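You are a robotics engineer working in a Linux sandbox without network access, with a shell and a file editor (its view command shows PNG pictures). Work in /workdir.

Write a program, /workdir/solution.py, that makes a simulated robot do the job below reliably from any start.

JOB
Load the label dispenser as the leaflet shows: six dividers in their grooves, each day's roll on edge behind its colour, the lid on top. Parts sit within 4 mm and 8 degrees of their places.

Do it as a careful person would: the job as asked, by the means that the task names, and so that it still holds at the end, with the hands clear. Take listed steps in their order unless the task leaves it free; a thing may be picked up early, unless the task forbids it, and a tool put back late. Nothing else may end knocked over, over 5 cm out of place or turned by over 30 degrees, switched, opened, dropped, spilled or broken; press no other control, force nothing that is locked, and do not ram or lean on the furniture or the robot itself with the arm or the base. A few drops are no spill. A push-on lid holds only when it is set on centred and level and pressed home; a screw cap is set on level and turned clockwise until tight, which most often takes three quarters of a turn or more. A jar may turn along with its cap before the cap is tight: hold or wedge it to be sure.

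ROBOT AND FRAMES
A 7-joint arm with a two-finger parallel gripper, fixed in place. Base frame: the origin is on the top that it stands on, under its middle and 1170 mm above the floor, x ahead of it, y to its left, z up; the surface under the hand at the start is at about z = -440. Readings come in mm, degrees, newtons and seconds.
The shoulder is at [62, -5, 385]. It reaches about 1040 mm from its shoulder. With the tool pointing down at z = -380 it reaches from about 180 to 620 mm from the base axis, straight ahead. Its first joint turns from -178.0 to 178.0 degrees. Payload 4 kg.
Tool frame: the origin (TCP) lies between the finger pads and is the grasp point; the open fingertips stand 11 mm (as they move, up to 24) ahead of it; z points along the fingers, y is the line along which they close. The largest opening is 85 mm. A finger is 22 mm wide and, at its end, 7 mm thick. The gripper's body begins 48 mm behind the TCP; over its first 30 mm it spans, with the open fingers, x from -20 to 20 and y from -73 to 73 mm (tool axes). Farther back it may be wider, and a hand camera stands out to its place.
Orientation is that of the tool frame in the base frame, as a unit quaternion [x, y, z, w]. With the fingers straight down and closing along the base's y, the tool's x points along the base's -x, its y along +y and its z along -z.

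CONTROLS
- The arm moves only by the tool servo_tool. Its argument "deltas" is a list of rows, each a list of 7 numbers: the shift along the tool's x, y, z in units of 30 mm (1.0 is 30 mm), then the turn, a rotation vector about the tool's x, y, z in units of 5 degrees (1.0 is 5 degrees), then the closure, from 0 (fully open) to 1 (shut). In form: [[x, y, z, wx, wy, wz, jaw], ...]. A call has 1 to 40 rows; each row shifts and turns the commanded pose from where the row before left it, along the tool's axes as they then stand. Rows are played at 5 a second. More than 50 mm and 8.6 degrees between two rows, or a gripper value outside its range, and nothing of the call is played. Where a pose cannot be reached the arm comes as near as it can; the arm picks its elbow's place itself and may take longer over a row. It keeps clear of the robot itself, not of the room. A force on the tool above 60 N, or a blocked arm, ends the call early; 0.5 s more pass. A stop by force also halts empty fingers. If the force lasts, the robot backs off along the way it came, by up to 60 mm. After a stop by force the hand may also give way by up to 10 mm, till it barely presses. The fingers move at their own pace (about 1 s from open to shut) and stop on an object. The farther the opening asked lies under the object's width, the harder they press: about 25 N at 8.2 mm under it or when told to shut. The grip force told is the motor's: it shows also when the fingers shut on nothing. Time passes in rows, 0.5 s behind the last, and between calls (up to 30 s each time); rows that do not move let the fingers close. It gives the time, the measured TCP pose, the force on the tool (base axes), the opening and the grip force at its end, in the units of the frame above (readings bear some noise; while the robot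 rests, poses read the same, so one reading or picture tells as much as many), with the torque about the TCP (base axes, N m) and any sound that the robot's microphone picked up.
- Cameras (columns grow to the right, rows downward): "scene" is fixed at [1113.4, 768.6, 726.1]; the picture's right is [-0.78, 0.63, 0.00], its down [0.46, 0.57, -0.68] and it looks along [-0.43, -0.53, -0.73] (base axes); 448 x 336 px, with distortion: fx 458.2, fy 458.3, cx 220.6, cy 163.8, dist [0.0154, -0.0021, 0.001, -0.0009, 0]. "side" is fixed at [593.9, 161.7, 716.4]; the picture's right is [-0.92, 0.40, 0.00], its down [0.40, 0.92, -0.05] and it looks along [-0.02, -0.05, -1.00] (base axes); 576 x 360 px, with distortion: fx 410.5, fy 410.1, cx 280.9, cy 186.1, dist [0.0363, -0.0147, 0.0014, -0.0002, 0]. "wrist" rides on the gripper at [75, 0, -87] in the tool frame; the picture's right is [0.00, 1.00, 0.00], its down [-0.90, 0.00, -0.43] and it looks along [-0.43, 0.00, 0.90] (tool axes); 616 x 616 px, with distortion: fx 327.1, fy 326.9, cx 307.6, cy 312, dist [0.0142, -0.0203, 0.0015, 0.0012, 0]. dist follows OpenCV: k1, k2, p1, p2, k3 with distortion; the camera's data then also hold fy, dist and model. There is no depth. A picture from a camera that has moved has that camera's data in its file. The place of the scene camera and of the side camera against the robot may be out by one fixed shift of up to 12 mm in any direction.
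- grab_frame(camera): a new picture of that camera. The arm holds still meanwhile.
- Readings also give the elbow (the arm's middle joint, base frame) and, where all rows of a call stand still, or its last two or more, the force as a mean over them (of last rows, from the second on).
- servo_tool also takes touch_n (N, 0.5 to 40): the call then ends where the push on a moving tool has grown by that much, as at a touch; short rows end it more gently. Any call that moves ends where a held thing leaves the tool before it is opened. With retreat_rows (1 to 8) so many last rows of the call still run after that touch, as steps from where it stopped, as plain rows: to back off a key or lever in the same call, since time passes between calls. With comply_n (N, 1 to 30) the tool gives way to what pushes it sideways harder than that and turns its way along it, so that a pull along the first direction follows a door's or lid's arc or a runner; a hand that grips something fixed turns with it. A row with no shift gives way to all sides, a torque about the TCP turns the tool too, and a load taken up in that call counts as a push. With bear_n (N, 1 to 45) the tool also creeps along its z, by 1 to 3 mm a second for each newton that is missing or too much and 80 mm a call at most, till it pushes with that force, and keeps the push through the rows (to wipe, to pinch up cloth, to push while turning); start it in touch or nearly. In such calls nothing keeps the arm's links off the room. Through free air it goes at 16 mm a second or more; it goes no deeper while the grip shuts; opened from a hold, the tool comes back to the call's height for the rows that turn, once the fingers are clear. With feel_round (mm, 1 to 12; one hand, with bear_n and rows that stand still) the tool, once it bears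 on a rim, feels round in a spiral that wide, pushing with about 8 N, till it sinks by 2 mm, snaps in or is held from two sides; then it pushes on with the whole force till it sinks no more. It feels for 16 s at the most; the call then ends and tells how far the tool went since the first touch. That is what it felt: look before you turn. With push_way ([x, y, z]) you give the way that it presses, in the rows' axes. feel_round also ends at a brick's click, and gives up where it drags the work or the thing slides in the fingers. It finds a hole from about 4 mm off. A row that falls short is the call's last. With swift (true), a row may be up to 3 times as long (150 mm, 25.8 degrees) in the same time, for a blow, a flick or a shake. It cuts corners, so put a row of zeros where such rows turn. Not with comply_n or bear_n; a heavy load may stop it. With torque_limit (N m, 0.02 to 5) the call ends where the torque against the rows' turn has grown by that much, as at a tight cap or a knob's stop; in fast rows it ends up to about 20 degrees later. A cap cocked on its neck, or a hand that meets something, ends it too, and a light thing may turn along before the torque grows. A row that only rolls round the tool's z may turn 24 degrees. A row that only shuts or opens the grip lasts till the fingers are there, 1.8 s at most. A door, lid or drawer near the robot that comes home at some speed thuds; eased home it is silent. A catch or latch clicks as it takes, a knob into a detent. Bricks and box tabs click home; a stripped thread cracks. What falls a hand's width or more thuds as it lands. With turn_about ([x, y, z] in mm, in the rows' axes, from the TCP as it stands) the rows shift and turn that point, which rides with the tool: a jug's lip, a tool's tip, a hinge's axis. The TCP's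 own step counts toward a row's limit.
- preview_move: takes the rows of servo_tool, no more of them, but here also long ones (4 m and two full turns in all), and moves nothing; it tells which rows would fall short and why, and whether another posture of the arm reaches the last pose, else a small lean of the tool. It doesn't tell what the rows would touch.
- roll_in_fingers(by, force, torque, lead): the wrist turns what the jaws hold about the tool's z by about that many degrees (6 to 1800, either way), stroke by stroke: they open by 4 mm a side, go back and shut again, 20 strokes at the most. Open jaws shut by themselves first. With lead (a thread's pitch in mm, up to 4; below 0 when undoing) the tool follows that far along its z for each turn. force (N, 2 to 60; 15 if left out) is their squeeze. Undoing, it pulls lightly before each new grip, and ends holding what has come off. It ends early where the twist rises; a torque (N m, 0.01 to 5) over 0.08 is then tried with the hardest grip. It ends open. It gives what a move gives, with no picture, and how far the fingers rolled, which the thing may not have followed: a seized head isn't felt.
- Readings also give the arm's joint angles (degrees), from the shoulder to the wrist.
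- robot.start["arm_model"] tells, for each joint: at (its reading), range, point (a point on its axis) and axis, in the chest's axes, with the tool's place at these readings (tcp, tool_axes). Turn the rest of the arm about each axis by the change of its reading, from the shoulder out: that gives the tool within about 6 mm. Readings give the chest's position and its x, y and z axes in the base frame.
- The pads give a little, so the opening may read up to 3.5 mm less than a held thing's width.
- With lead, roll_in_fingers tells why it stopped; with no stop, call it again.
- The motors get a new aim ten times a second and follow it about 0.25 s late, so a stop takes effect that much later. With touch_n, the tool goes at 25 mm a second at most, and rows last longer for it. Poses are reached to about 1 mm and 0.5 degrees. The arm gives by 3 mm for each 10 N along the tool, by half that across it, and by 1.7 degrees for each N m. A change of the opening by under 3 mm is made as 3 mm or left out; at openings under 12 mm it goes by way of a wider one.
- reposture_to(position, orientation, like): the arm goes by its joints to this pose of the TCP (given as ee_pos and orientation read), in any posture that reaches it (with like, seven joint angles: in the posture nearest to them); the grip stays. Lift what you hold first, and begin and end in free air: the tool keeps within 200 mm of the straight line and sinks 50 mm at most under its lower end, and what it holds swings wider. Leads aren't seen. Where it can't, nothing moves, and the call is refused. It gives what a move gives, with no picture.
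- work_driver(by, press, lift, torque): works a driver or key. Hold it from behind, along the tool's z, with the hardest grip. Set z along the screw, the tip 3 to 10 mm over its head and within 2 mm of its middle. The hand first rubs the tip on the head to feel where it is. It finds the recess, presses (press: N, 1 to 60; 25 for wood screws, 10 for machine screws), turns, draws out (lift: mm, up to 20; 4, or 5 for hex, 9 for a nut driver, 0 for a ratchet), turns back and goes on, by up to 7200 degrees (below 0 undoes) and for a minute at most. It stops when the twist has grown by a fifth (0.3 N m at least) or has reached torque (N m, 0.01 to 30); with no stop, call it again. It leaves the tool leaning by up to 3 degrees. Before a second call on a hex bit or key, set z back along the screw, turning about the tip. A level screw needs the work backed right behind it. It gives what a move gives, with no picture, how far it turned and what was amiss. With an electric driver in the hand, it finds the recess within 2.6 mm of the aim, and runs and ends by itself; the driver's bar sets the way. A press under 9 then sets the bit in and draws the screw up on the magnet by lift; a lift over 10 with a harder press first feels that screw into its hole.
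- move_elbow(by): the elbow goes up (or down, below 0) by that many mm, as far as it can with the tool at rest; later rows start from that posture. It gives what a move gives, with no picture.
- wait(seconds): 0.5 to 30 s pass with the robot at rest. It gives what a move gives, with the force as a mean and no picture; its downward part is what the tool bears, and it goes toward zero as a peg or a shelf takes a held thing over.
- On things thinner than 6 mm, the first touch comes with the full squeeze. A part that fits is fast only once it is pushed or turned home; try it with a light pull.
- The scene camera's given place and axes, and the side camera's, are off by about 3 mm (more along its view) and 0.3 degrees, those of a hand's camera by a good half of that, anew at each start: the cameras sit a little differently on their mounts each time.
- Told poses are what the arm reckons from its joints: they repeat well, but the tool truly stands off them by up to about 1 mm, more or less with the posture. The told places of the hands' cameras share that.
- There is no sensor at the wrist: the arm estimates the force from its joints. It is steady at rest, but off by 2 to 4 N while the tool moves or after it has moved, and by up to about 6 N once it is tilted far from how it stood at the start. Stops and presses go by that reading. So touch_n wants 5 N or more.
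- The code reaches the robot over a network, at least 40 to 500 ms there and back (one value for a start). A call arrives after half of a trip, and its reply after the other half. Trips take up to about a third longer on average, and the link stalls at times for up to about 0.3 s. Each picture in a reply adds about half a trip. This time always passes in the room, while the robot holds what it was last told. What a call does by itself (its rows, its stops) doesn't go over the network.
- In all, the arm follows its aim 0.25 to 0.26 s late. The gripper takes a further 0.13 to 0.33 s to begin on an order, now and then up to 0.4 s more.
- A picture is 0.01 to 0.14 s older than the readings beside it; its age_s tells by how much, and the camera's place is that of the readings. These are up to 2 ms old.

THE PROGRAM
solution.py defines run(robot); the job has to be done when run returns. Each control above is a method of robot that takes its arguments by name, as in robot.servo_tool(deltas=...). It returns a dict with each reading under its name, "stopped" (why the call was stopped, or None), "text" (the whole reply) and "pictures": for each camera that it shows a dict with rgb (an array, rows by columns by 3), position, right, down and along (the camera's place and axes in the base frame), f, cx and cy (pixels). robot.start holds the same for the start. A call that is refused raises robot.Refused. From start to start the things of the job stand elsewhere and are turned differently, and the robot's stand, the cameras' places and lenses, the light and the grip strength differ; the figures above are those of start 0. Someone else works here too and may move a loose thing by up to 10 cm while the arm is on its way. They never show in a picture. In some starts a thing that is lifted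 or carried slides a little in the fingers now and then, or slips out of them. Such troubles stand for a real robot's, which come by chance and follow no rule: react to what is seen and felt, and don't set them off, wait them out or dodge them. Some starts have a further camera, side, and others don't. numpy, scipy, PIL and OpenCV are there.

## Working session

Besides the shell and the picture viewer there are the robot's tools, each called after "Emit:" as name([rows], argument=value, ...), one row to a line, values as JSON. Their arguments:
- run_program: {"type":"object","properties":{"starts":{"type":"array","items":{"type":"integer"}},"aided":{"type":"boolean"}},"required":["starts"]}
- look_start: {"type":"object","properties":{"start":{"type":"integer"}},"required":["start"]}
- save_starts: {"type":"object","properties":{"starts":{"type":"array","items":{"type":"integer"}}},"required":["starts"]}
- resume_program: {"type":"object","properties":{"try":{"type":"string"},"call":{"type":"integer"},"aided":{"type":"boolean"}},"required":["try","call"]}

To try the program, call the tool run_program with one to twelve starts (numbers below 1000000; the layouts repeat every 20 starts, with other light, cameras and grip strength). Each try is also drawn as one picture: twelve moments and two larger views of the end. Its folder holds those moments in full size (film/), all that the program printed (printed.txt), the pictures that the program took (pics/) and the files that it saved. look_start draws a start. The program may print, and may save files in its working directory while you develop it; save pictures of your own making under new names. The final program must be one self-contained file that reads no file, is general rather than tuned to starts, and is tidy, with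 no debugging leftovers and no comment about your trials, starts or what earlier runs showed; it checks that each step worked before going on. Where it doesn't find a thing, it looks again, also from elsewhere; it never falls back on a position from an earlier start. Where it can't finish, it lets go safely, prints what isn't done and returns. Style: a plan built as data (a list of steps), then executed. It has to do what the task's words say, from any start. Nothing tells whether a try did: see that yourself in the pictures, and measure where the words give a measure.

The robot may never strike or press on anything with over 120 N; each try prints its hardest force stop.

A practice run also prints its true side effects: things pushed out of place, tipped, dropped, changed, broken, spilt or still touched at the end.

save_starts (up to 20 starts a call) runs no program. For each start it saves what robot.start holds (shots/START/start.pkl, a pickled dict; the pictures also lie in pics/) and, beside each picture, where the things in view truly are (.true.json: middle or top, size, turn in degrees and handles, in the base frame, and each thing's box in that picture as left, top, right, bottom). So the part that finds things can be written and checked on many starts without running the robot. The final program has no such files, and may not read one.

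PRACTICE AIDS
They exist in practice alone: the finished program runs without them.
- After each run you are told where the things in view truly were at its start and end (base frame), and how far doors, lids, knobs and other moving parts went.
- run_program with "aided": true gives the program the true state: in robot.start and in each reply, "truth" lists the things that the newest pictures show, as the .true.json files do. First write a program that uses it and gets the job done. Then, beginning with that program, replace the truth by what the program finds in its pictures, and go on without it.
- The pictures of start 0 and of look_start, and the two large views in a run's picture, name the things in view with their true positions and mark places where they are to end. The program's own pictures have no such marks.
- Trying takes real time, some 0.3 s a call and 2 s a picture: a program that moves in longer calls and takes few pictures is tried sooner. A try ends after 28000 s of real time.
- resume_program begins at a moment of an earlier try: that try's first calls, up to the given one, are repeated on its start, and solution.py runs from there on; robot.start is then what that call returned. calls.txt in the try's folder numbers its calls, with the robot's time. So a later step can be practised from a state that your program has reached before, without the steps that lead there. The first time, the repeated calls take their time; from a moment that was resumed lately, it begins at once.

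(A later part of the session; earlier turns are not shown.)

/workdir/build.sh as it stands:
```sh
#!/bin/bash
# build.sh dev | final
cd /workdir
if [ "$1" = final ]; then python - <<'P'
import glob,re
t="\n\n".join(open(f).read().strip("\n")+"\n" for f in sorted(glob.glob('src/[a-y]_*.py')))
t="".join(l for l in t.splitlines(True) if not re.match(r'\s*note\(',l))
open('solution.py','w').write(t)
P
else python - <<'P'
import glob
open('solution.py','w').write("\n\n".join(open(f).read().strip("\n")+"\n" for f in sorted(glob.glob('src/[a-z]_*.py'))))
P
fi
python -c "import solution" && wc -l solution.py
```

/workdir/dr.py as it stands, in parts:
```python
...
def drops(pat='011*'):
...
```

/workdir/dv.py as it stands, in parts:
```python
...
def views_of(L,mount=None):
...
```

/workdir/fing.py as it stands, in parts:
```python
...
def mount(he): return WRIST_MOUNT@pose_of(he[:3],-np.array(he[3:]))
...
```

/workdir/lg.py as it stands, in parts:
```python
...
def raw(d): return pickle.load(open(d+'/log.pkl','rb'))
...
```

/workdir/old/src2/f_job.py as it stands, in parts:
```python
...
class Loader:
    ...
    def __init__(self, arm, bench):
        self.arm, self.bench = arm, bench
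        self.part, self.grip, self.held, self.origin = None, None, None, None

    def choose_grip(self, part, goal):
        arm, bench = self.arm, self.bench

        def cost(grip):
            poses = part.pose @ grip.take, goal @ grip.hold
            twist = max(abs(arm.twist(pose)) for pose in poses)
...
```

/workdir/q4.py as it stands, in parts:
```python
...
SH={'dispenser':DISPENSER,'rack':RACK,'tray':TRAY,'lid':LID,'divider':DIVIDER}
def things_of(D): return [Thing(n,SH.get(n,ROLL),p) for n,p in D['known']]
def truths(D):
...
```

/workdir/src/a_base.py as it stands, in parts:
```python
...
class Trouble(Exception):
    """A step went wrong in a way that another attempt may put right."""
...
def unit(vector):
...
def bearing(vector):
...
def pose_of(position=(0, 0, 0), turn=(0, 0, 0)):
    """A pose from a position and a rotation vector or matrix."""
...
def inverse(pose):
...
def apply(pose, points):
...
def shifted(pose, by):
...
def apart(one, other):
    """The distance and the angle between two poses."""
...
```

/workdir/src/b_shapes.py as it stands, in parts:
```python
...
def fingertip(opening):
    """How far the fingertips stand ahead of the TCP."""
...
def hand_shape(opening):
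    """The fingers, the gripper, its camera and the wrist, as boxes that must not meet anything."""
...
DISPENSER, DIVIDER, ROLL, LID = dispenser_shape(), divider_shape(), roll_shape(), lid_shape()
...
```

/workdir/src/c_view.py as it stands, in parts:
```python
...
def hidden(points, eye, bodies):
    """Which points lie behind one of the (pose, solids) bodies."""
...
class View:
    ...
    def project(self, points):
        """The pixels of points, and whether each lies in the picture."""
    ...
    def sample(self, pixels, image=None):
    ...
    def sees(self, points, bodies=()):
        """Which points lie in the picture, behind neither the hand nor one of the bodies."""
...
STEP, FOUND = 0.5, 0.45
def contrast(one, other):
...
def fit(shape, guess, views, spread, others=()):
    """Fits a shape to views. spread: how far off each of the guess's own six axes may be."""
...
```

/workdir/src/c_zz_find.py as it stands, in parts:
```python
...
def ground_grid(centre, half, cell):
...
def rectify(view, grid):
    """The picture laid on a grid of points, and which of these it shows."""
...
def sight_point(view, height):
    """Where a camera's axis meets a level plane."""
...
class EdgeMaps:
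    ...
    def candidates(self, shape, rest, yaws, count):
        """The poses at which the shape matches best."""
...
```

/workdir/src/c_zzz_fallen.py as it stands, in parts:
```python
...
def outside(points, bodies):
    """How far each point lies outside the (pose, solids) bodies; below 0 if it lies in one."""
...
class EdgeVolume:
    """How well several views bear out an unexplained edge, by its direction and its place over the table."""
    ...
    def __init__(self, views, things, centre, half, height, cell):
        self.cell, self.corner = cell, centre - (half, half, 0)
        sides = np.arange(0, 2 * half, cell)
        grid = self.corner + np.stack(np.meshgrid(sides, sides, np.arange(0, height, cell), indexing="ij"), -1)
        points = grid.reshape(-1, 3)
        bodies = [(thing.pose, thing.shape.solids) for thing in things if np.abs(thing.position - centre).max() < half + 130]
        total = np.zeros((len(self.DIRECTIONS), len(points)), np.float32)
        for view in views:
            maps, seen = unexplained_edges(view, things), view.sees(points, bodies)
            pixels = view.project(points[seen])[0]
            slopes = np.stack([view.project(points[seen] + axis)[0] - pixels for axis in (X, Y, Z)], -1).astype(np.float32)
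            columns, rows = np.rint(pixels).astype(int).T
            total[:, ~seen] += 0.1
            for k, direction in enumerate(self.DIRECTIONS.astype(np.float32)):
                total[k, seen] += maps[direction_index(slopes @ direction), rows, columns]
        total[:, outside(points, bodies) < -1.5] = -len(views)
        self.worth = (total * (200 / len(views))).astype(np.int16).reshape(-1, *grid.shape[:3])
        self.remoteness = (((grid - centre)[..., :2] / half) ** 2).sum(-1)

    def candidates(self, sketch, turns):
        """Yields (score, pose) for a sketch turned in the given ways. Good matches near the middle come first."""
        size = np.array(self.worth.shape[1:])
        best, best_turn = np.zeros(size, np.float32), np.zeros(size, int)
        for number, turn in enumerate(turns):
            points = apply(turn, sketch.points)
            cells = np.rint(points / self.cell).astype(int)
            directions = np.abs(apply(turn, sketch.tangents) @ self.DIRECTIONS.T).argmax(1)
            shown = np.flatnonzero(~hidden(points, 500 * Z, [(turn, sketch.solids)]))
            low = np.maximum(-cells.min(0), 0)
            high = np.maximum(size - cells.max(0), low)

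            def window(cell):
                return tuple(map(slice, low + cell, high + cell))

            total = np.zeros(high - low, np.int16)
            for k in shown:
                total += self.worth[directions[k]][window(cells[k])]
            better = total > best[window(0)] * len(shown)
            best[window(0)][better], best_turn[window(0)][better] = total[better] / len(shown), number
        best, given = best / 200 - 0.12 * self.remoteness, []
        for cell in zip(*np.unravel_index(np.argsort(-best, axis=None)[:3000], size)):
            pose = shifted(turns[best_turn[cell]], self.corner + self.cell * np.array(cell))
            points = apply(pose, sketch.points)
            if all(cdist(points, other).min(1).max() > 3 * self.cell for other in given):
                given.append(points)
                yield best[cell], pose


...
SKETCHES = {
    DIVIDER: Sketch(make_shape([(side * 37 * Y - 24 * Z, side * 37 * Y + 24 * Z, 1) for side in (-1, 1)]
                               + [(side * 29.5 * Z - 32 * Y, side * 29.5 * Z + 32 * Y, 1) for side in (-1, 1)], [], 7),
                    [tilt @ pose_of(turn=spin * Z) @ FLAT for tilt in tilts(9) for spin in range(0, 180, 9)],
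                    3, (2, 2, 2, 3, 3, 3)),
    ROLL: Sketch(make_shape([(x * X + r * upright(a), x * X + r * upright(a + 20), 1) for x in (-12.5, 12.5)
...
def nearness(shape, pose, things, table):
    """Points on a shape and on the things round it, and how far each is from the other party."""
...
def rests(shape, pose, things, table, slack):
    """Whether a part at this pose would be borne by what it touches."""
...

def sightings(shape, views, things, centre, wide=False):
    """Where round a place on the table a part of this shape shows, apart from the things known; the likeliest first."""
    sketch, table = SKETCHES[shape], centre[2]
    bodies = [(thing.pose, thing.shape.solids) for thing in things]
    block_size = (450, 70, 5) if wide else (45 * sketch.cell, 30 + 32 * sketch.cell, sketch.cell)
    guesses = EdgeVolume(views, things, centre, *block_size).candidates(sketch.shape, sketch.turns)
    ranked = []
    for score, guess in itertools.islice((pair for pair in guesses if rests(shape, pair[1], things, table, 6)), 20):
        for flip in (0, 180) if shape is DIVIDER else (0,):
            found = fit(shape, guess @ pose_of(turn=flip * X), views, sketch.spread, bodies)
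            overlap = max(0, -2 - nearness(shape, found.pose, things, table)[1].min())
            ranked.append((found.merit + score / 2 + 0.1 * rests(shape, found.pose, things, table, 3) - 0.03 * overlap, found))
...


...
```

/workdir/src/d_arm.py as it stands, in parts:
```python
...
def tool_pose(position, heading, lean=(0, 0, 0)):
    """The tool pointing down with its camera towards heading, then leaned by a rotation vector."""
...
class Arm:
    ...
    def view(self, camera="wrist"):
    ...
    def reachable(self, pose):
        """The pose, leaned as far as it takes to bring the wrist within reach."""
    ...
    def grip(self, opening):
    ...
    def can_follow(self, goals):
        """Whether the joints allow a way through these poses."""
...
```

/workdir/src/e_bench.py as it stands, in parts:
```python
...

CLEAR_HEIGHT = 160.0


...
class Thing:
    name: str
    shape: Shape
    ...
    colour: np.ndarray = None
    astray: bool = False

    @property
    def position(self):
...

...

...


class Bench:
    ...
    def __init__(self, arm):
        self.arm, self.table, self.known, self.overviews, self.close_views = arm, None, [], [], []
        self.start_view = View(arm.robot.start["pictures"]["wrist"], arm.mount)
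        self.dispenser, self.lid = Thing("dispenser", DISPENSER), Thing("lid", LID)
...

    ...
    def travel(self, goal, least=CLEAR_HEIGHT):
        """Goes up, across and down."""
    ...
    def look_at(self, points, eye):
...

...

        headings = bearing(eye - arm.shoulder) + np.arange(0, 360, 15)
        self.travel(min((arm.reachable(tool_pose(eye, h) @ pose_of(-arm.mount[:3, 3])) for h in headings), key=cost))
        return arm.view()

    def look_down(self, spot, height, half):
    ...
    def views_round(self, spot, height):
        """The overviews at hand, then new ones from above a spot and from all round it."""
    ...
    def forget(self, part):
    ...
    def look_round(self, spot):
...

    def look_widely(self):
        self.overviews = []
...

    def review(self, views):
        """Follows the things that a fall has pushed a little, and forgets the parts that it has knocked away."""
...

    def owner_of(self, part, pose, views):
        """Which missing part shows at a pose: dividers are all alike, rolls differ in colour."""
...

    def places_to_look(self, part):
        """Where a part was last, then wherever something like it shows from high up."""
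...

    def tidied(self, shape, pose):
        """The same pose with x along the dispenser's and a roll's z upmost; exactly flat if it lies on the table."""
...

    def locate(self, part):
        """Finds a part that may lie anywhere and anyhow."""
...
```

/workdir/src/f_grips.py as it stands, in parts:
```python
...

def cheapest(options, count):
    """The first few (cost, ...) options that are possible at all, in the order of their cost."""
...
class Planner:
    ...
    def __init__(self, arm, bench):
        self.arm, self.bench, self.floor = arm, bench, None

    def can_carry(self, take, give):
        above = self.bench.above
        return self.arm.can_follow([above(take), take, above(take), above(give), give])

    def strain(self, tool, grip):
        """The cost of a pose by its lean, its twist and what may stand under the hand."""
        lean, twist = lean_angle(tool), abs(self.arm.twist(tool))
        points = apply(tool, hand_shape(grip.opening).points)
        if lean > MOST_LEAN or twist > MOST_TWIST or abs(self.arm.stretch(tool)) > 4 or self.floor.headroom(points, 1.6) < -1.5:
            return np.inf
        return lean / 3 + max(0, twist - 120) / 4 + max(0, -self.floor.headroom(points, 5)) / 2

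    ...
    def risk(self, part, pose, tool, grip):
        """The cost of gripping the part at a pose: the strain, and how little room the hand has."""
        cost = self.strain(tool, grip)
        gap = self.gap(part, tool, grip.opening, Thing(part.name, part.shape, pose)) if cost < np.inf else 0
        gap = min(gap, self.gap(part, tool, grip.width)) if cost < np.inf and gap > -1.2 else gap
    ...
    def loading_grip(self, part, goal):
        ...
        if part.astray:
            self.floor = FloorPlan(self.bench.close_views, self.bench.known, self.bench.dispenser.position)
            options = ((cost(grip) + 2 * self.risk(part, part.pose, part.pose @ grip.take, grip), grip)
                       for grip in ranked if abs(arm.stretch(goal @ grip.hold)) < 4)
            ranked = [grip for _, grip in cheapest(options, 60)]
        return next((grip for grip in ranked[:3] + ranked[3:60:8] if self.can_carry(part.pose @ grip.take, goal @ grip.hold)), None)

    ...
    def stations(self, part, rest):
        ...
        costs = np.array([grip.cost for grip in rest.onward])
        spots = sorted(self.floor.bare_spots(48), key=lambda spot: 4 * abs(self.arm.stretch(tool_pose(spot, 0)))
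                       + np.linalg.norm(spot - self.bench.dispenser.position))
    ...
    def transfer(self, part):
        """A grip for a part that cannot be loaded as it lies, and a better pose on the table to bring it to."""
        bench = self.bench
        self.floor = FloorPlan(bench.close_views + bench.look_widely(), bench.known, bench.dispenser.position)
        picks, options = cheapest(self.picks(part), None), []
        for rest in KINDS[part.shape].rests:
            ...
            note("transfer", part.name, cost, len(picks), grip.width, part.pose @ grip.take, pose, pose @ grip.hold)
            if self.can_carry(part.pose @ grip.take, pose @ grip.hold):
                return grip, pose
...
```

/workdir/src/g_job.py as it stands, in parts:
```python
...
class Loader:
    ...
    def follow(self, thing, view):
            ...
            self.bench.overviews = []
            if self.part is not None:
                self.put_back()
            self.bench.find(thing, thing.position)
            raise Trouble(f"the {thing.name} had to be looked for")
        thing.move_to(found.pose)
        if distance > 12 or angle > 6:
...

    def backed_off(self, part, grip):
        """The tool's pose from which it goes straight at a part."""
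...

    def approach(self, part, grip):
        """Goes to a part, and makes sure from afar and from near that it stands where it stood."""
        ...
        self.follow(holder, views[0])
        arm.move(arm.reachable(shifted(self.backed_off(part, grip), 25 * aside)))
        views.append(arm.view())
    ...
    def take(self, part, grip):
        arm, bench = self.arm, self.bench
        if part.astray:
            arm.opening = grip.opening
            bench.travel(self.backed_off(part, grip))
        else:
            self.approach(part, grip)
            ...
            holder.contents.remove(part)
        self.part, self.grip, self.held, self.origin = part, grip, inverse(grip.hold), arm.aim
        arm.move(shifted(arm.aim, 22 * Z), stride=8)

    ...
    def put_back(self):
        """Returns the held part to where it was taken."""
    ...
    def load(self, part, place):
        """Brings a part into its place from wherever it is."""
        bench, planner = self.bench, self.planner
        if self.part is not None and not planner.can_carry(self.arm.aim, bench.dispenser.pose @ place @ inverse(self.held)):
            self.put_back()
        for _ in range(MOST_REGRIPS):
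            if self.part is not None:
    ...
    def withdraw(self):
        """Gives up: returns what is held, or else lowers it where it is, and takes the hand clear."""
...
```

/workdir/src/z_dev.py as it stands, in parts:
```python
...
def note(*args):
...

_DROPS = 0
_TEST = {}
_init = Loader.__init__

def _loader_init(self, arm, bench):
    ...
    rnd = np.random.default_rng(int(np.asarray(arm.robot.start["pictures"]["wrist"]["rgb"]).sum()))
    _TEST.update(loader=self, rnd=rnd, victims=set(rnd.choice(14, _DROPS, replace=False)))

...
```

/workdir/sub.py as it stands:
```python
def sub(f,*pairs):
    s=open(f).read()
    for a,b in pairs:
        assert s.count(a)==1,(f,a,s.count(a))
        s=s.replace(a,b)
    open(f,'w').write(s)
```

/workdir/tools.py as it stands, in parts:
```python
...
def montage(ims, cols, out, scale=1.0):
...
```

View /workdir/v/a.png

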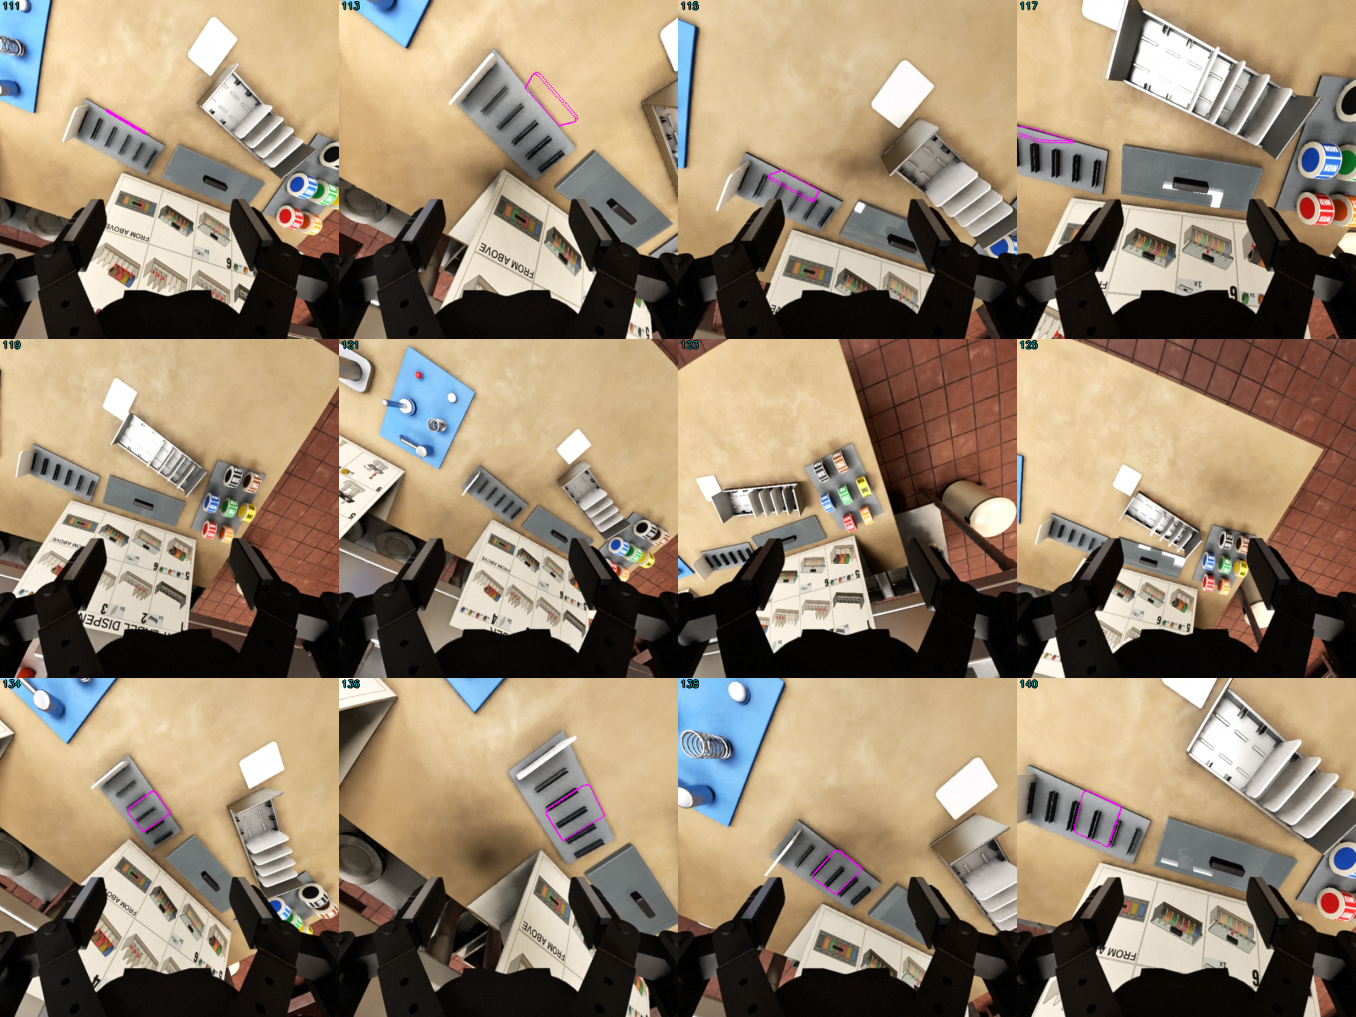

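View /workdir/runs/012_start0/film.png

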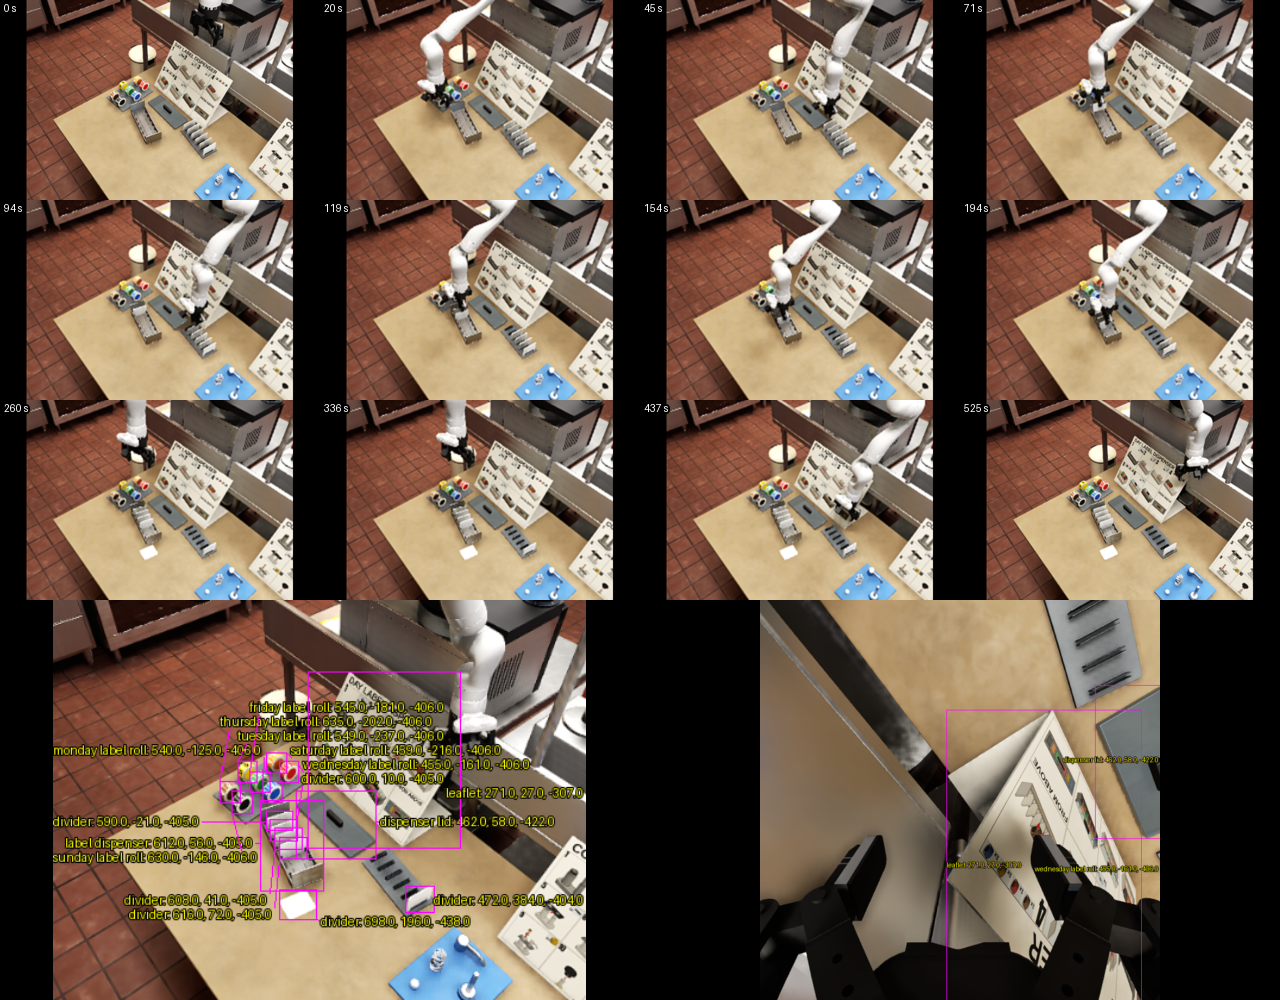

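```bash
cd /workdir && python - <<'P'
from lg import *
for d in sorted(glob.glob('runs/0[01][0-9]_*')):
    try: L=raw(d)
    except: continue
    S=[e for e in L if e[0]=='servo_tool']
    for i,e in enumerate(S):
        if e[3].get('stopped') and 'left the tool' in e[3]['stopped']:
            print(d,e[1],len(e[2]['deltas']),e[3]['stopped'][:20],'grip t',S[i-2][3]['time_s'],S[i-2][3]['ee_pos'],'prev',S[i-1][3]['time_s'],S[i-1][3]['ee_pos'],'stop',e[3]['time_s'],e[3]['ee_pos'],e[3]['gripper_width'],[l for l in e[3]['text'].split('\n') if 'sound' in l])
            T=pose_of(S[i-1][3]['ee_pos'],Rotation.from_quat(S[i-1][3]['orientation']).as_matrix())
            for r in e[2]['deltas'][:16]:
                T=T@pose_of(np.array(r[:3])*30,np.array(r[3:6])*5); print('   ',T[:3,3].round(0),end='')
            print()
P
ls runs/012_start0 runs/012_start0/film; cat runs/012_start0/calls.txt | sed -n 100,112p
```

```text
runs/008_start31 25 16 stopped in row 16: t grip t 65.0 [156.1, -362.8, 61.7] prev 67.2 [155.9, -362.6, 83.8] stop 70.9 [262.9, -135.6, 158.8] 0.0 []
    [ 156. -363.   93.]    [ 156. -363.  110.]    [ 156. -363.  132.]    [ 156. -362.  150.]    [ 156. -362.  159.]    [ 161. -352.  159.]    [ 171. -330.  159.]    [ 184. -303.  159.]    [ 197. -276.  159.]    [ 210. -249.  159.]    [ 223. -222.  159.]    [ 236. -195.  159.]    [ 249. -167.  159.]    [ 259. -146.  159.]    [ 264. -135.  159.]    [ 264. -135.  159.]
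runs/010_start32 125 17 stopped in row 5: th grip t 227.9 [187.3, -519.4, 62.8] prev 229.7 [187.6, -519.7, 85.4] stop 231.1 [187.3, -519.8, 155.0] 0.0 []
    [ 188. -520.   94.]    [ 188. -520.  111.]    [ 188. -520.  133.]    [ 188. -520.  150.]    [ 188. -520.  159.]    [ 191. -508.  159.]    [ 197. -484.  159.]    [ 205. -455.  159.]    [ 212. -425.  159.]    [ 220. -395.  159.]    [ 228. -366.  159.]    [ 235. -336.  159.]    [ 243. -306.  159.]    [ 251. -277.  159.]    [ 257. -253.  159.]    [ 260. -241.  159.]
runs/012_start0 108 16 stopped in row 10: t grip t 216.3 [466.8, 350.6, -378.0] prev 218.4 [466.5, 351.0, -355.8] stop 221.2 [550.5, 218.4, -288.5] 0.0 []
    [ 466.  351. -345.]    [ 466.  351. -322.]    [ 466.  351. -300.]    [ 466.  351. -289.]    [ 473.  340. -289.]    [ 486.  319. -289.]    [ 503.  293. -289.]    [ 520.  267. -289.]    [ 537.  240. -288.]    [ 554.  214. -288.]    [ 570.  187. -288.]    [ 587.  161. -288.]    [ 604.  135. -288.]    [ 618.  114. -288.]    [ 624.  103. -288.]    [ 624.  103. -288.]
runs/012_start31 85 15 stopped in row 9: th grip t 177.4 [157.1, -428.6, 62.2] prev 179.5 [157.2, -428.6, 84.1] stop 182.1 [206.2, -309.6, 152.4] 0.0 []
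    [ 157. -429.   95.]    [ 157. -429.  118.]    [ 157. -429.  141.]    [ 157. -429.  152.]    [ 163. -416.  152.]    [ 173. -391.  152.]    [ 186. -360.  152.]    [ 199. -329.  152.]    [ 212. -298.  152.]    [ 225. -267.  152.]    [ 238. -236.  152.]    [ 249. -211.  152.]    [ 254. -198.  152.]    [ 254. -198.  152.]    [ 254. -198.  152.]
runs/012_start0:
calls.txt
film
film.png
log.pkl
pics
printed.txt
solution.py

runs/012_start0/film:
00_0s.png
01_20s.png
02_45s.png
03_71s.png
04_94s.png
05_119s.png
06_154s.png
07_194s.png
08_260s.png
09_336s.png
10_437s.png
11_525s.png
100 205.1 s servo_tool
101 205.5 s grab_frame
102 208.3 s servo_tool
103 208.5 s grab_frame
104 210.9 s servo_tool
105 214.5 s servo_tool
106 216.3 s servo_tool
107 218.4 s servo_tool
108 221.2 s servo_tool
109 222.4 s servo_tool
110 226.5 s servo_tool
111 226.8 s grab_frame
112 230.4 s servo_tool
```

```bash
cd /workdir && cat q4.py | head -60; nproc; free -g | head -2
```

```text
from dr import *
import sys,time
SH={'dispenser':DISPENSER,'rack':RACK,'tray':TRAY,'lid':LID,'divider':DIVIDER}
def things_of(D): return [Thing(n,SH.get(n,ROLL),p) for n,p in D['known']]
def truths(D):
    T={}
    for tr in D['truth']:
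        for t in tr: T[(t['name'],tuple(t['centre']))]=t
    key='divider' if D['part']=='divider' else 'dispenser lid' if D['part']=='lid' else D['part'].split()[0].lower()+' label roll'
    return [t for t in T.values() if t['name']==key and not any(n==D['part'] and np.linalg.norm(p[:3,3]-t['centre'])<3 for n,p in D['known'])]
if __name__=='__main__':
  for D in drops():
    if D['part']=='lid' or (len(sys.argv)>1 and D['id'] not in sys.argv[1:]): continue
    th=things_of(D); T=truths(D); t0=time.time()
    c=np.array([*D['at'][:2,3],D['table']])
    vol=EdgeVolume(D['views'],th,c,130,3); t1=time.time()
    div=D['part']=='divider'
    turns=[t@pose_of(turn=s*Z)@FLAT for t in tilts(9) for s in (range(0,180,9) if div else [0])]
    C=vol.candidates(DIVIDER_SKETCH if div else ROLL_SKETCH,turns,12); t2=time.time()
    err=lambda p:min([np.linalg.norm(p[:3,3]-t['centre']) for t in T],default=999)
    print(D['id'],D['part'][:3],len(T),'off',[int(np.linalg.norm((t['centre']-c)[:2])) for t in T],f'{t1-t0:.0f}s {t2-t1:.0f}s',' '.join(f'{s:.2f}/{err(p):.0f}' for s,p in C[:8]),flush=True)
2
               total        used        free      shared  buff/cache   available
Mem:               3           0           3           0           0           3
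```

```bash
cd /workdir && cat > cases.py <<'P'
from q4 import *
def cases():
    for D in drops():
        if D['part']=='lid': continue
        yield dict(id=D['id'],shape=SH.get(D['part'],ROLL),views=D['views'],things=things_of(D),centre=np.array([*D['at'][:2,3],D['table']]),T=[np.array(t['centre']) for t in truths(D)])
    for run,T in (('012_start0',[698,196,-438]),('012_start31',[208,-394,12])):
        L=load('runs/'+run); V=views_of(L)
        for e in [e for e in L if e[0]=='note' and e[2][0]=='located'][:4 if run.endswith('t0') else 1]:
            th=[Thing(n,SH.get(n,ROLL),p) for n,p in e[2][3][:-1]]
            vs=[v for n,v in V.items() if e[1]-7<=n<=e[1]]
            yield dict(id=f'{run}.{e[1]}',shape=DIVIDER,views=vs,things=th,centre=np.array([*sight_point(vs[0],e[2][4])[:2],e[2][4]])*0+np.array([*e[2][2][:2,3],e[2][4]]),T=[np.array(T)])
P
cat > q7.py <<'P'
from cases import *
out={}
for i,C in enumerate(cases()):
    if i%2!=int(sys.argv[1]): continue
    shape,views,things,centre=C['shape'],C['views'],C['things'],C['centre']
    sketch,table=SKETCHES[shape],centre[2]
    bodies=[(t.pose,t.shape.solids) for t in things]
    g=EdgeVolume(views,things,centre,135,126,3).candidates(sketch.shape,sketch.turns)
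    R=[]
    for score,guess in itertools.islice((p for p in g if rests(shape,p[1],things,table,6)),14):
        for flip in (0,180) if shape is DIVIDER else (0,):
            f=fit(shape,guess@pose_of(turn=flip*X),views,sketch.spread,bodies)
            R.append((score,f.pose,f.merit,f.count))
    out[C['id']]=R
pickle.dump(out,open(f'v/q7_{sys.argv[1]}.pkl','wb'))
P
export OMP_NUM_THREADS=1; time (python q7.py 0 & python q7.py 1; wait)
```

```text
real	5m50.436s
user	10m54.821s
sys	0m16.435s
```

```bash
cd /workdir && cat > q8.py <<'P'
from cases import *
R={**pickle.load(open('v/q7_0.pkl','rb')),**pickle.load(open('v/q7_1.pkl','rb'))}
FACE=np.array([(0,y,z) for y in np.arange(-31,32,2.) for z in np.arange(-24,25,2.)])
def face(view,pose,bodies):
    loc=apply(inverse(pose),view.eye)
    if abs(unit(loc)[0])<0.25: return None
    P=apply(pose,FACE+1.6*np.sign(loc[0])*X)
    px=view.project(P)[0]; seen=view.sees(P,bodies)
    s=seen.reshape(32,25); from scipy.ndimage import binary_erosion
    s=binary_erosion(s,iterations=1,border_value=1)
    if s.sum()<60: return None
    c=view.sample(px,cv2.GaussianBlur(view.rgb,(0,0),0.7)).reshape(32,25,3)
    e=np.r_[contrast(c[1:],c[:-1])[s[1:]&s[:-1]],contrast(c[:,1:],c[:,:-1])[s[:,1:]&s[:,:-1]]]
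    return s.sum(),(e>0.12).mean(),np.median(c[s],0)
rows=[]
for C in cases():
    if C['shape'] is not DIVIDER: continue
    things,views,table=C['things'],C['views'],C['centre'][2]
    bodies=[(t.pose,t.shape.solids) for t in things]
    out=[]
    for score,pose,merit,count in R[C['id']]:
        if merit<0.36: continue
        err=min([np.linalg.norm(pose[:3,3]-t) for t in C['T']],default=999)
        F=[]
        for v in views:
            f=face(v,pose,bodies)
            if f is None: continue
            G=ground_grid(C['centre'],150,10).reshape(-1,3); G=G[v.sees(G,bodies)]
            tab=np.median(v.sample(v.project(G)[0]),0)
            d=np.log(f[2]+12)-np.log(tab+12)
            F.append((f[0],f[1],d[2]-d[0],d.mean()))
        if not F: out.append((err,merit,score,None)); continue
        F=np.array(F); w=F[:,0]/F[:,0].sum()
        out.append((err,merit,score,(w@F[:,1],w@F[:,2],w@F[:,3])))
    out.sort(key=lambda o:-o[1])
    fm=lambda o:f'{o[0]:.0f}:m{o[1]:.2f} s{o[2]:.2f} '+('-' if o[3] is None else 'e%.2f b%.2f l%.2f'%o[3])
    print(C['id'],'TRUE',[fm(o) for o in out if o[0]<4][:1],'FALSE',[fm(o) for o in out if o[0]>15][:3])
P
python q8.py
```

```text
0.0 TRUE ['2:m0.65 s0.24 e0.00 b0.43 l0.36'] FALSE ['25:m0.55 s0.19 e0.06 b-0.17 l-1.03', '25:m0.54 s0.19 e0.06 b-0.17 l-1.03', '27:m0.44 s0.20 e0.06 b-0.18 l-1.06']
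0.1 TRUE ['0:m0.75 s0.43 e0.06 b0.21 l-0.30'] FALSE ['104:m0.46 s0.32 e0.04 b0.28 l0.18', '104:m0.45 s0.31 e0.04 b0.28 l0.18', '110:m0.45 s0.33 e0.03 b0.28 l0.18']
0.2 TRUE ['4:m0.55 s0.36 e0.03 b0.30 l0.09'] FALSE ['16:m0.51 s0.30 e0.15 b0.33 l-0.78', '16:m0.47 s0.30 e0.14 b0.34 l-0.78', '102:m0.45 s0.27 e0.04 b0.29 l0.18']
11.0 TRUE ['2:m0.81 s0.39 e0.00 b0.40 l0.38'] FALSE ['18:m0.37 s0.29 e0.02 b0.40 l0.38']
11.1 TRUE ['2:m0.68 s0.40 e0.12 b0.22 l-0.75'] FALSE ['43:m0.49 s0.30 e0.12 b0.35 l-0.57', '43:m0.46 s0.30 e0.11 b0.35 l-0.56', '17:m0.39 s0.30 e0.15 b0.23 l-0.62']
11.2 TRUE ['1:m0.67 s0.36 e0.12 b0.23 l-0.71'] FALSE []
11.3 TRUE ['1:m0.64 s0.36 e0.15 b0.26 l-0.36'] FALSE ['23:m0.45 s0.31 e0.18 b0.32 l-0.27', '22:m0.43 s0.31 e0.18 b0.32 l-0.26', '28:m0.43 s0.31 e0.14 b0.31 l-0.16']
12.0 TRUE ['1:m0.62 s0.30 e0.11 b0.23 l-0.65'] FALSE []
12.1 TRUE ['1:m0.57 s0.42 e0.00 b0.34 l0.38'] FALSE []
3.0 TRUE ['1:m0.73 s0.47 e0.09 b0.16 l-0.53'] FALSE ['15:m0.47 s0.39 e0.09 b0.15 l-0.40', '15:m0.46 s0.39 e0.09 b0.15 l-0.40', '18:m0.46 s0.34 e0.15 b0.27 l-0.63']
3.1 TRUE ['1:m0.79 s0.58 e0.00 b0.33 l0.33'] FALSE []
7.0 TRUE ['2:m0.66 s0.27 e0.00 b0.37 l0.25'] FALSE []
7.1 TRUE ['2:m0.85 s0.39 e0.00 b0.39 l0.25'] FALSE []
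7.2 TRUE ['2:m0.82 s0.45 e0.00 b0.35 l0.23'] FALSE []
7.3 TRUE ['2:m0.72 s0.32 e0.00 b0.34 l0.24'] FALSE ['29:m0.41 s0.31 e0.26 b0.23 l-0.29', '31:m0.39 s0.31 e0.26 b0.22 l-0.30']
9.0 TRUE ['1:m0.43 s0.32 e0.00 b0.40 l0.43'] FALSE ['81:m0.39 s0.27 e0.26 b0.08 l-0.18', '83:m0.37 s0.27 e0.27 b0.12 l-0.20']
9.1 TRUE ['2:m0.56 s0.29 e0.00 b0.42 l0.40'] FALSE []
9.2 TRUE ['2:m0.59 s0.36 e0.06 b-0.11 l-0.91'] FALSE ['69:m0.39 s0.26 e0.26 b0.40 l-0.29', '70:m0.38 s0.26 e0.25 b0.40 l-0.28']
9.3 TRUE ['1:m0.68 s0.40 e0.09 b0.22 l-0.48'] FALSE []
9.4 TRUE ['1:m0.57 s0.36 e0.11 b0.26 l-0.16'] FALSE ['42:m0.37 s0.30 e0.22 b0.41 l-0.37']
9.5 TRUE ['2:m0.56 s0.30 e0.05 b0.22 l-0.39'] FALSE []
012_start0.117 TRUE [] FALSE ['257:m0.65 s0.27 e0.17 b0.40 l-0.27', '257:m0.58 s0.27 e0.18 b0.40 l-0.27', '210:m0.46 s0.27 e0.03 b0.21 l-0.05']
012_start0.140 TRUE [] FALSE ['248:m0.59 s0.27 e0.14 b0.42 l-0.29', '248:m0.57 s0.27 e0.14 b0.42 l-0.29', '324:m0.44 s0.32 e0.02 b0.30 l0.22']
012_start0.165 TRUE [] FALSE ['341:m0.55 s0.36 e0.12 b0.29 l0.27', '341:m0.53 s0.36 e0.12 b0.29 l0.27', '322:m0.43 s0.36 e0.03 b0.29 l0.27']
012_start0.188 TRUE [] FALSE ['337:m0.50 s0.38 e0.03 b0.26 l0.27', '340:m0.49 s0.43 e0.02 b0.27 l0.28', '337:m0.48 s0.38 e0.03 b0.26 l0.27']
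012_start31.94 TRUE ['2:m0.83 s0.40 e0.00 b0.31 l0.27'] FALSE ['56:m0.43 s0.31 e0.22 b0.36 l-0.30', '55:m0.42 s0.31 e0.23 b0.33 l-0.29', '54:m0.42 s0.32 e0.25 b0.33 l-0.31']
```

```bash
cd /workdir && cp -r src old/src3 && python - <<'P'
from sub import sub
f='src/c_zzz_fallen.py'
t=open(f).read()
i=t.index('def sightings(')
t=t[:i]+'''def pierced(shape, pose, things):
    """How many points of the holders would stand over a part at this pose."""
    points = np.vstack([apply(thing.pose, thing.shape.points) for thing in things if thing.shape not in SKETCHES])
    core = [(normals, low + np.minimum(3, (high - low) / 4), high - np.minimum(3, (high - low) / 4)) for normals, low, high in shape.solids]
    return hidden(points, pose[:3, 3] - 1e4 * Z, [(pose, core)]).sum()


class FloorPlan:
    """Where the table is bare, and where something unknown covers it."""
    CELL, HALF = 10.0, 600.0

    def __init__(self, views, things, centre):
        self.grid = ground_grid(centre, self.HALF, self.CELL)
        points, bodies = self.grid.reshape(-1, 3), [(thing.pose, thing.shape.solids) for thing in things]
        gap = outside(points + 3 * Z, bodies)
        votes, explained = np.zeros(len(points)), np.zeros(len(points), bool)
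        for view in views:
            image, seen = rectify(view, self.grid)
            logs, covered = np.log(image + 12).reshape(-1, 3), hidden(points, view.eye, bodies)
            shown = seen.ravel() & ~covered
            explained |= seen.ravel() & covered
            if (shown & (gap < 40)).sum() > 50:
                logs -= np.median(logs[shown & (gap < 40)], 0)
                votes += shown * np.where((logs.std(1) < 0.075) & (logs.mean(1) > -0.7), 1, -1)
        size, patch = self.grid.shape[:2], np.ones((3, 3))
        bare = binary_opening((votes > 0).reshape(size), patch)
        unknown = binary_opening(~bare & ~explained.reshape(size), patch)
        self.depth = self.CELL * distance_transform_edt(unknown)
        self.room = self.CELL * distance_transform_edt(~unknown & (gap > self.CELL / 2).reshape(size))
        self.clutter = np.maximum(cv2.GaussianBlur(unknown * 1.0, (0, 0), 60 / self.CELL) - 0.25, 0)

    def cells(self, points):
        cells = np.clip(np.rint((points - self.grid[0, 0]) / self.CELL).astype(int), 0, len(self.grid) - 1)
        return cells[..., 1], cells[..., 0]

    def headroom(self, points, slope):
        """How far some points are above the table, and above unknown things if these rise at such a slope.

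        Those may be as high as a standing leaflet, or as the top that the robot stands on.
        """
        table = self.grid[0, 0, 2]
        return (points[:, 2] - table - np.minimum(max(290, -table), slope * self.depth[self.cells(points)])).min()

    def bare_spots(self, radius):
        return self.grid[::3, ::3][self.room[::3, ::3] > radius]


def sightings(shape, views, things, floor, centre, wide=False):
    """(credit, pose) for where round a spot a part of this shape shows, apart from the things known; the likeliest first."""
    sketch, table = SKETCHES[shape], centre[2]
    bodies = [(thing.pose, thing.shape.solids) for thing in things]
    block_size = (450, 70, 5) if wide else (45 * sketch.cell, 30 + 32 * sketch.cell, sketch.cell)
    guesses = EdgeVolume(views, things, centre, *block_size).candidates(sketch.shape, sketch.turns, floor)
    ranked = []
    for score, guess in itertools.islice((pair for pair in guesses if rests(shape, pair[1], things, table, 6)), 16):
        for flip in (0, 180) if shape is DIVIDER else (0,):
            found = fit(shape, guess @ pose_of(turn=flip * X), views, sketch.spread, bodies)
            overlap = max(0, -2 - nearness(shape, found.pose, things, table)[1].min()) + min(pierced(shape, found.pose, things), 16) / 2
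            if found.merit > 0.8 * FOUND:
                ranked.append((found.merit + score / 2 + 0.1 * rests(shape, found.pose, things, table, 3) - 0.03 * overlap, found.pose))
    return sorted(ranked, key=lambda pair: -pair[0])
'''
open(f,'w').write(t)
sub(f,('''        self.remoteness = (((grid - centre)[..., :2] / half) ** 2).sum(-1)

    def candidates(self, sketch, turns):
        """Yields (score, pose) for a sketch turned in the given ways. Good matches near the middle come first."""
''','''        self.grid, self.remoteness = grid, (((grid - centre)[..., :2] / half) ** 2).sum(-1)

    def candidates(self, sketch, turns, floor):
        """Yields (score, pose) for a sketch turned in the given ways.

        Good matches near the middle and away from other clutter come first.
        """
'''),('best / 200 - 0.12 * self.remoteness, []','best / 200 - 0.12 * self.remoteness - floor.clutter[floor.cells(self.grid)], []'),
('self.corner + self.cell * np.array(cell))','self.grid[cell])'),
('self.cell, self.corner = cell, centre - (half, half, 0)\n        sides = np.arange(0, 2 * half, cell)\n        grid = self.corner + np','self.cell, sides = cell, np.arange(-half, half, cell)\n        grid = centre + np'))
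P
cat > q9.py <<'P'
from cases import *
L=load('runs/012_start0'); V=views_of(L)
e=[e for e in L if e[0]=='note' and e[2][0]=='located'][0]
th=[Thing(n,SH.get(n,ROLL),p) for n,p in e[2][3][:-1]]
wide=[V[n] for n in (119,121,123,125)]
fl=FloorPlan(wide,th,th[0].position)
t0=time.time()
for c,p in sightings(DIVIDER,wide,th,fl,th[0].position,True)[:8]: print(round(c,2),p6(p))
print(time.time()-t0)
for e in [e for e in L if e[0]=='note' and e[2][0]=='located'][:4]:
    vs=[v for n,v in V.items() if e[1]-7<=n<=e[1]]
    print(e[1],[(round(c,2),p[:3,3].round().tolist()) for c,p in sightings(DIVIDER,vs,th,fl,np.array([*e[2][2][:2,3],e[2][4]]))[:4]],time.time()-t0)
im=np.dstack([fl.depth*3,fl.room*2,fl.clutter*300]).clip(0,255).astype(np.uint8)
montage([rectify(wide[0],fl.grid)[0].astype(np.uint8),im],2,'v/a.png',4)
P
python q9.py
```

```text
1.08 [ 697.76  196.77 -438.94  -59.97   74.55   61.21]
1.04 [ 697.71  196.71 -438.87  -58.89   73.41   61.97]
1.03 [ 697.68  196.67 -438.69  -60.63   73.04   59.84]
1.01 [ 697.5   196.47 -438.67   77.64   64.39  -78.2 ]
1.01 [ 697.75  196.78 -438.46  -59.35   76.52   62.65]
0.97 [ 697.52  196.41 -438.47   78.88   65.91  -77.52]
0.96 [ 697.59  196.46 -438.02   75.94   66.12  -80.62]
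0.91 [ 697.39  196.42 -438.49   78.86   62.86  -76.42]
28.30326747894287
117 [(np.float64(0.67), [515.0, 301.0, -405.0]), (np.float64(0.65), [515.0, 304.0, -405.0]), (np.float64(0.65), [513.0, 291.0, -406.0]), (np.float64(0.65), [513.0, 291.0, -405.0])] 45.51913404464722
140 [(np.float64(0.75), [467.0, 285.0, -433.0]), (np.float64(0.6), [462.0, 251.0, -435.0]), (np.float64(0.59), [462.0, 251.0, -435.0]), (np.float64(0.55), [468.0, 285.0, -434.0])] 63.77455139160156
165 [(np.float64(0.51), [460.0, 253.0, -436.0]), (np.float64(0.48), [460.0, 252.0, -437.0]), (np.float64(0.47), [446.0, 255.0, -436.0]), (np.float64(0.46), [445.0, 255.0, -430.0])] 82.47559762001038
188 [(np.float64(0.55), [462.0, 235.0, -396.0]), (np.float64(0.55), [462.0, 235.0, -395.0]), (np.float64(0.51), [455.0, 235.0, -397.0]), (np.float64(0.5), [455.0, 235.0, -397.0])] 99.26835298538208
```

View /workdir/v/a.png

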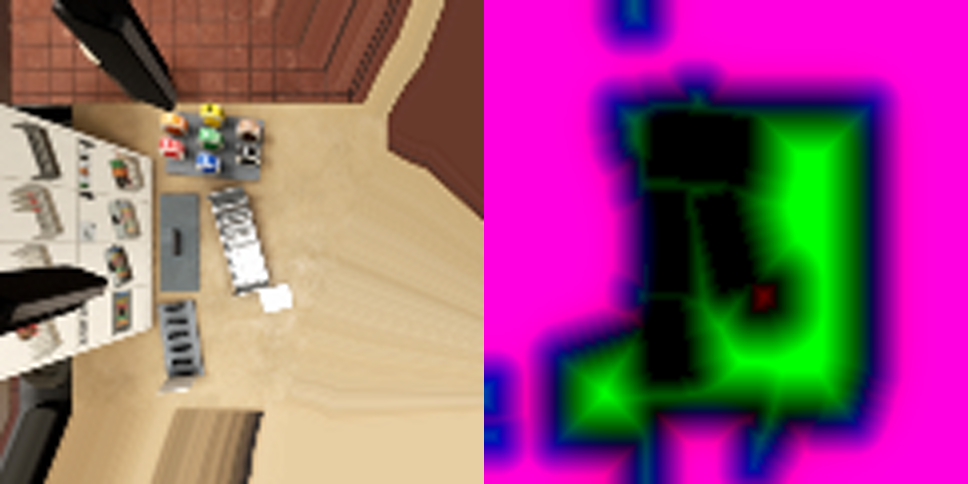

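```bash
cd /workdir && python - <<'P'
from sub import sub
f='src/e_bench.py'
sub(f,('CLEAR_HEIGHT = 160.0\n','CLEAR_HEIGHT, SURE = 160.0, 0.85\n'),
('''    astray: bool = False
''','''    astray: bool = False
    misses: list = field(default_factory=list)
'''),
('''        self.arm, self.table, self.known, self.overviews, self.close_views = arm, None, [], [], []
''','''        self.arm, self.table, self.floor, self.known, self.overviews = arm, None, None, [], []
'''),
('''        self.travel(min((arm.reachable(tool_pose(eye, h) @ pose_of(-arm.mount[:3, 3])) for h in headings), key=cost))
        return arm.view()
''','''        pose = min((arm.reachable(tool_pose(eye, h) @ pose_of(-arm.mount[:3, 3])) for h in headings), key=cost)
        while self.floor and self.floor.headroom(apply(pose, hand_shape(arm.opening).points), 5) < 30:
            pose = arm.reachable(shifted(pose, 15 * Z))
        self.travel(pose)
        return arm.view()
'''))
t=open(f).read()
i=t.index('    def look_widely(self):'); j=t.index('    def review(')
t=t[:i]+'''    def map_floor(self, views):
        self.floor = FloorPlan(views, self.known, self.dispenser.position)

'''+t[j:]
i=t.index('    def places_to_look('); j=t.index('    def tidied(')
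t=t[:i]+'''    def places_to_look(self, part, overviews):
        """Where a part was last, then wherever something like it shows from high up."""
        tried = [part.position * (1, 1, 0) + self.table * Z]
        yield tried[0]
        for _, pose in sightings(part.shape, overviews, self.known, self.floor, self.dispenser.position, wide=True):
            spot = pose[:3, 3] * (1, 1, 0) + self.table * Z
            if len(tried) < 4 and cdist([spot], tried).min() > 60:
                tried.append(spot)
                yield spot

'''+t[j:]
i=t.index('    def locate(')
t=t[:i]+'''    def sighted(self, part, views, spot):
        """Yields (credit, pose) for where a part may be. Other missing parts that show there are noted."""
        for credit, pose in sightings(part.shape, views, self.known, self.floor, spot):
            if nearness(part.shape, pose, self.known, self.table)[1].min() > -5:
                owner, pose = self.owner_of(part, pose, views), self.tidied(part.shape, pose)
                note("sighting", owner.name, credit, pose)
                if owner is part:
                    yield credit - 0.1 * sum(apart(pose, missed)[0] < 8 for missed, _ in part.misses), pose
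                elif credit > SURE:
                    owner.pose = pose
                    self.known.append(owner)

    def locate(self, part):
        """Finds a part that may lie anywhere and anyhow, and ends with the hand over the dispenser."""
        self.forget(part)
        self.overviews, options = [], []
        overviews = list(self.views_round(self.dispenser.position, 520))
        self.map_floor(overviews)
        for spot in self.places_to_look(part, overviews):
            views = self.look_round(spot)
            self.review(views)
            options += [(credit, pose, views) for credit, pose in self.sighted(part, views, spot)]
            if any(credit > SURE for credit, _, _ in options):
                break
        if not options:
            raise Trouble(f"the {part.name} is not to be seen")
        _, part.pose, views = max(options, key=lambda option: option[0])
        self.known.append(part)
        note("located", part.name, part.pose, [(t.name, t.pose) for t in self.known], self.table)
        self.map_floor(overviews + views)
        self.travel(self.above(tool_pose(self.dispenser.position, bearing(part.position - self.arm.shoulder))))
'''
open(f,'w').write(t)

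f='src/f_grips.py'
sub(f,('''        self.arm, self.bench, self.floor = arm, bench, None

    def can_carry(self, take, give):
        above = self.bench.above
        return self.arm.can_follow([above(take), take, above(take), above(give), give])
''','''        self.arm, self.bench = arm, bench

    def can_carry(self, part, grip, goal):
        """Whether the joints allow the whole way to a part and on to a goal."""
        above, before, give = self.bench.above, backed_off(part, grip), goal @ grip.hold
        take = part.pose @ grip.take
        return self.arm.can_follow([above(before), before, take, above(take), above(give), give])
'''),
('''        points = apply(tool, hand_shape(grip.opening).points)
''','''        floor, points = self.bench.floor, apply(tool, hand_shape(grip.opening).points)
'''),
('self.floor.headroom(points, 1.6)','floor.headroom(points, 1.6)'),('self.floor.headroom(points, 5)','floor.headroom(points, 5)'),
('''        """The cost of gripping the part at a pose: the strain, and how little room the hand has."""
        cost = self.strain(tool, grip)
''','''        """The cost of gripping the part at a pose: the strain, earlier misses and how little room the hand has."""
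        cost = self.strain(tool, grip) + 25 * sum(np.hypot(*apart(tool, missed)) < 25 for _, missed in part.misses)
'''),
('''            self.floor = FloorPlan(self.bench.close_views, self.bench.known, self.bench.dispenser.position)
''',''),
('if self.can_carry(part.pose @ grip.take, goal @ grip.hold)), None)','if self.can_carry(part, grip, goal)), None)'),
('self.floor.bare_spots','self.bench.floor.bare_spots'),
('''        bench = self.bench
        self.floor = FloorPlan(bench.close_views + bench.look_widely(), bench.known, bench.dispenser.position)
''',''),
('if self.can_carry(part.pose @ grip.take, pose @ grip.hold):','if self.can_carry(part, grip, pose):'),
('''def cheapest(options''','''def backed_off(part, grip):
    """The tool's pose from which it goes straight at a part."""
    points = apply(inverse(grip.take), part.shape.points)
    nearest = points[np.abs(points[:, :2]).max(1) < 40, 2].min()
    return part.pose @ grip.take @ pose_of((nearest - fingertip(grip.width) - 24) * Z)


def cheapest(options'''))
f='src/g_job.py'
t=open(f).read()
i=t.index('    def backed_off('); j=t.index('    def approach(')
t=(t[:i]+t[j:]).replace('self.backed_off(','backed_off(')
open(f,'w').write(t)
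sub(f,('''        arm, bench = self.arm, self.bench
        if part.astray:
            arm.opening = grip.opening
''','''        arm, bench = self.arm, self.bench
        if part.astray:
            part.misses.append((part.pose, part.pose @ grip.take))
            arm.opening = grip.opening
'''),
('''        self.part, self.grip, self.held, self.origin = part, grip, inverse(grip.hold), arm.aim
''','''        self.part, self.grip, self.held, self.origin, part.misses = part, grip, inverse(grip.hold), arm.aim, []
'''),
('''        if self.part is not None and not planner.can_carry(self.arm.aim, bench.dispenser.pose @ place @ inverse(self.held)):
            self.put_back()
''','''        if self.part is not None:
            tool = bench.dispenser.pose @ place @ inverse(self.held)
            if not self.arm.can_follow([bench.above(tool), tool]):
                self.put_back()
'''))
f='src/z_dev.py'
sub(f,('_DROPS = 0','_DROPS = 3'),('rnd.choice(14, _DROPS, replace=False)','rnd.choice(_POOL, _DROPS, replace=False)'),('_TEST = {}\n','''_POOL = range(6)
_LAST = 5 + 6
_TEST = {}
_execute, _make_plan = execute, make_plan


def make_plan(bench, loader):
    return _make_plan(bench, loader)[:_LAST]


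def execute(step, loader, robot):
    if not _execute(step, loader, robot):
        if not _DROPS:
            return False
        print("FAILED", step.title)
        loader.withdraw()
        loader.part = None
    return True


'''))
P
./build.sh dev
```

```text
1884 solution.py
```

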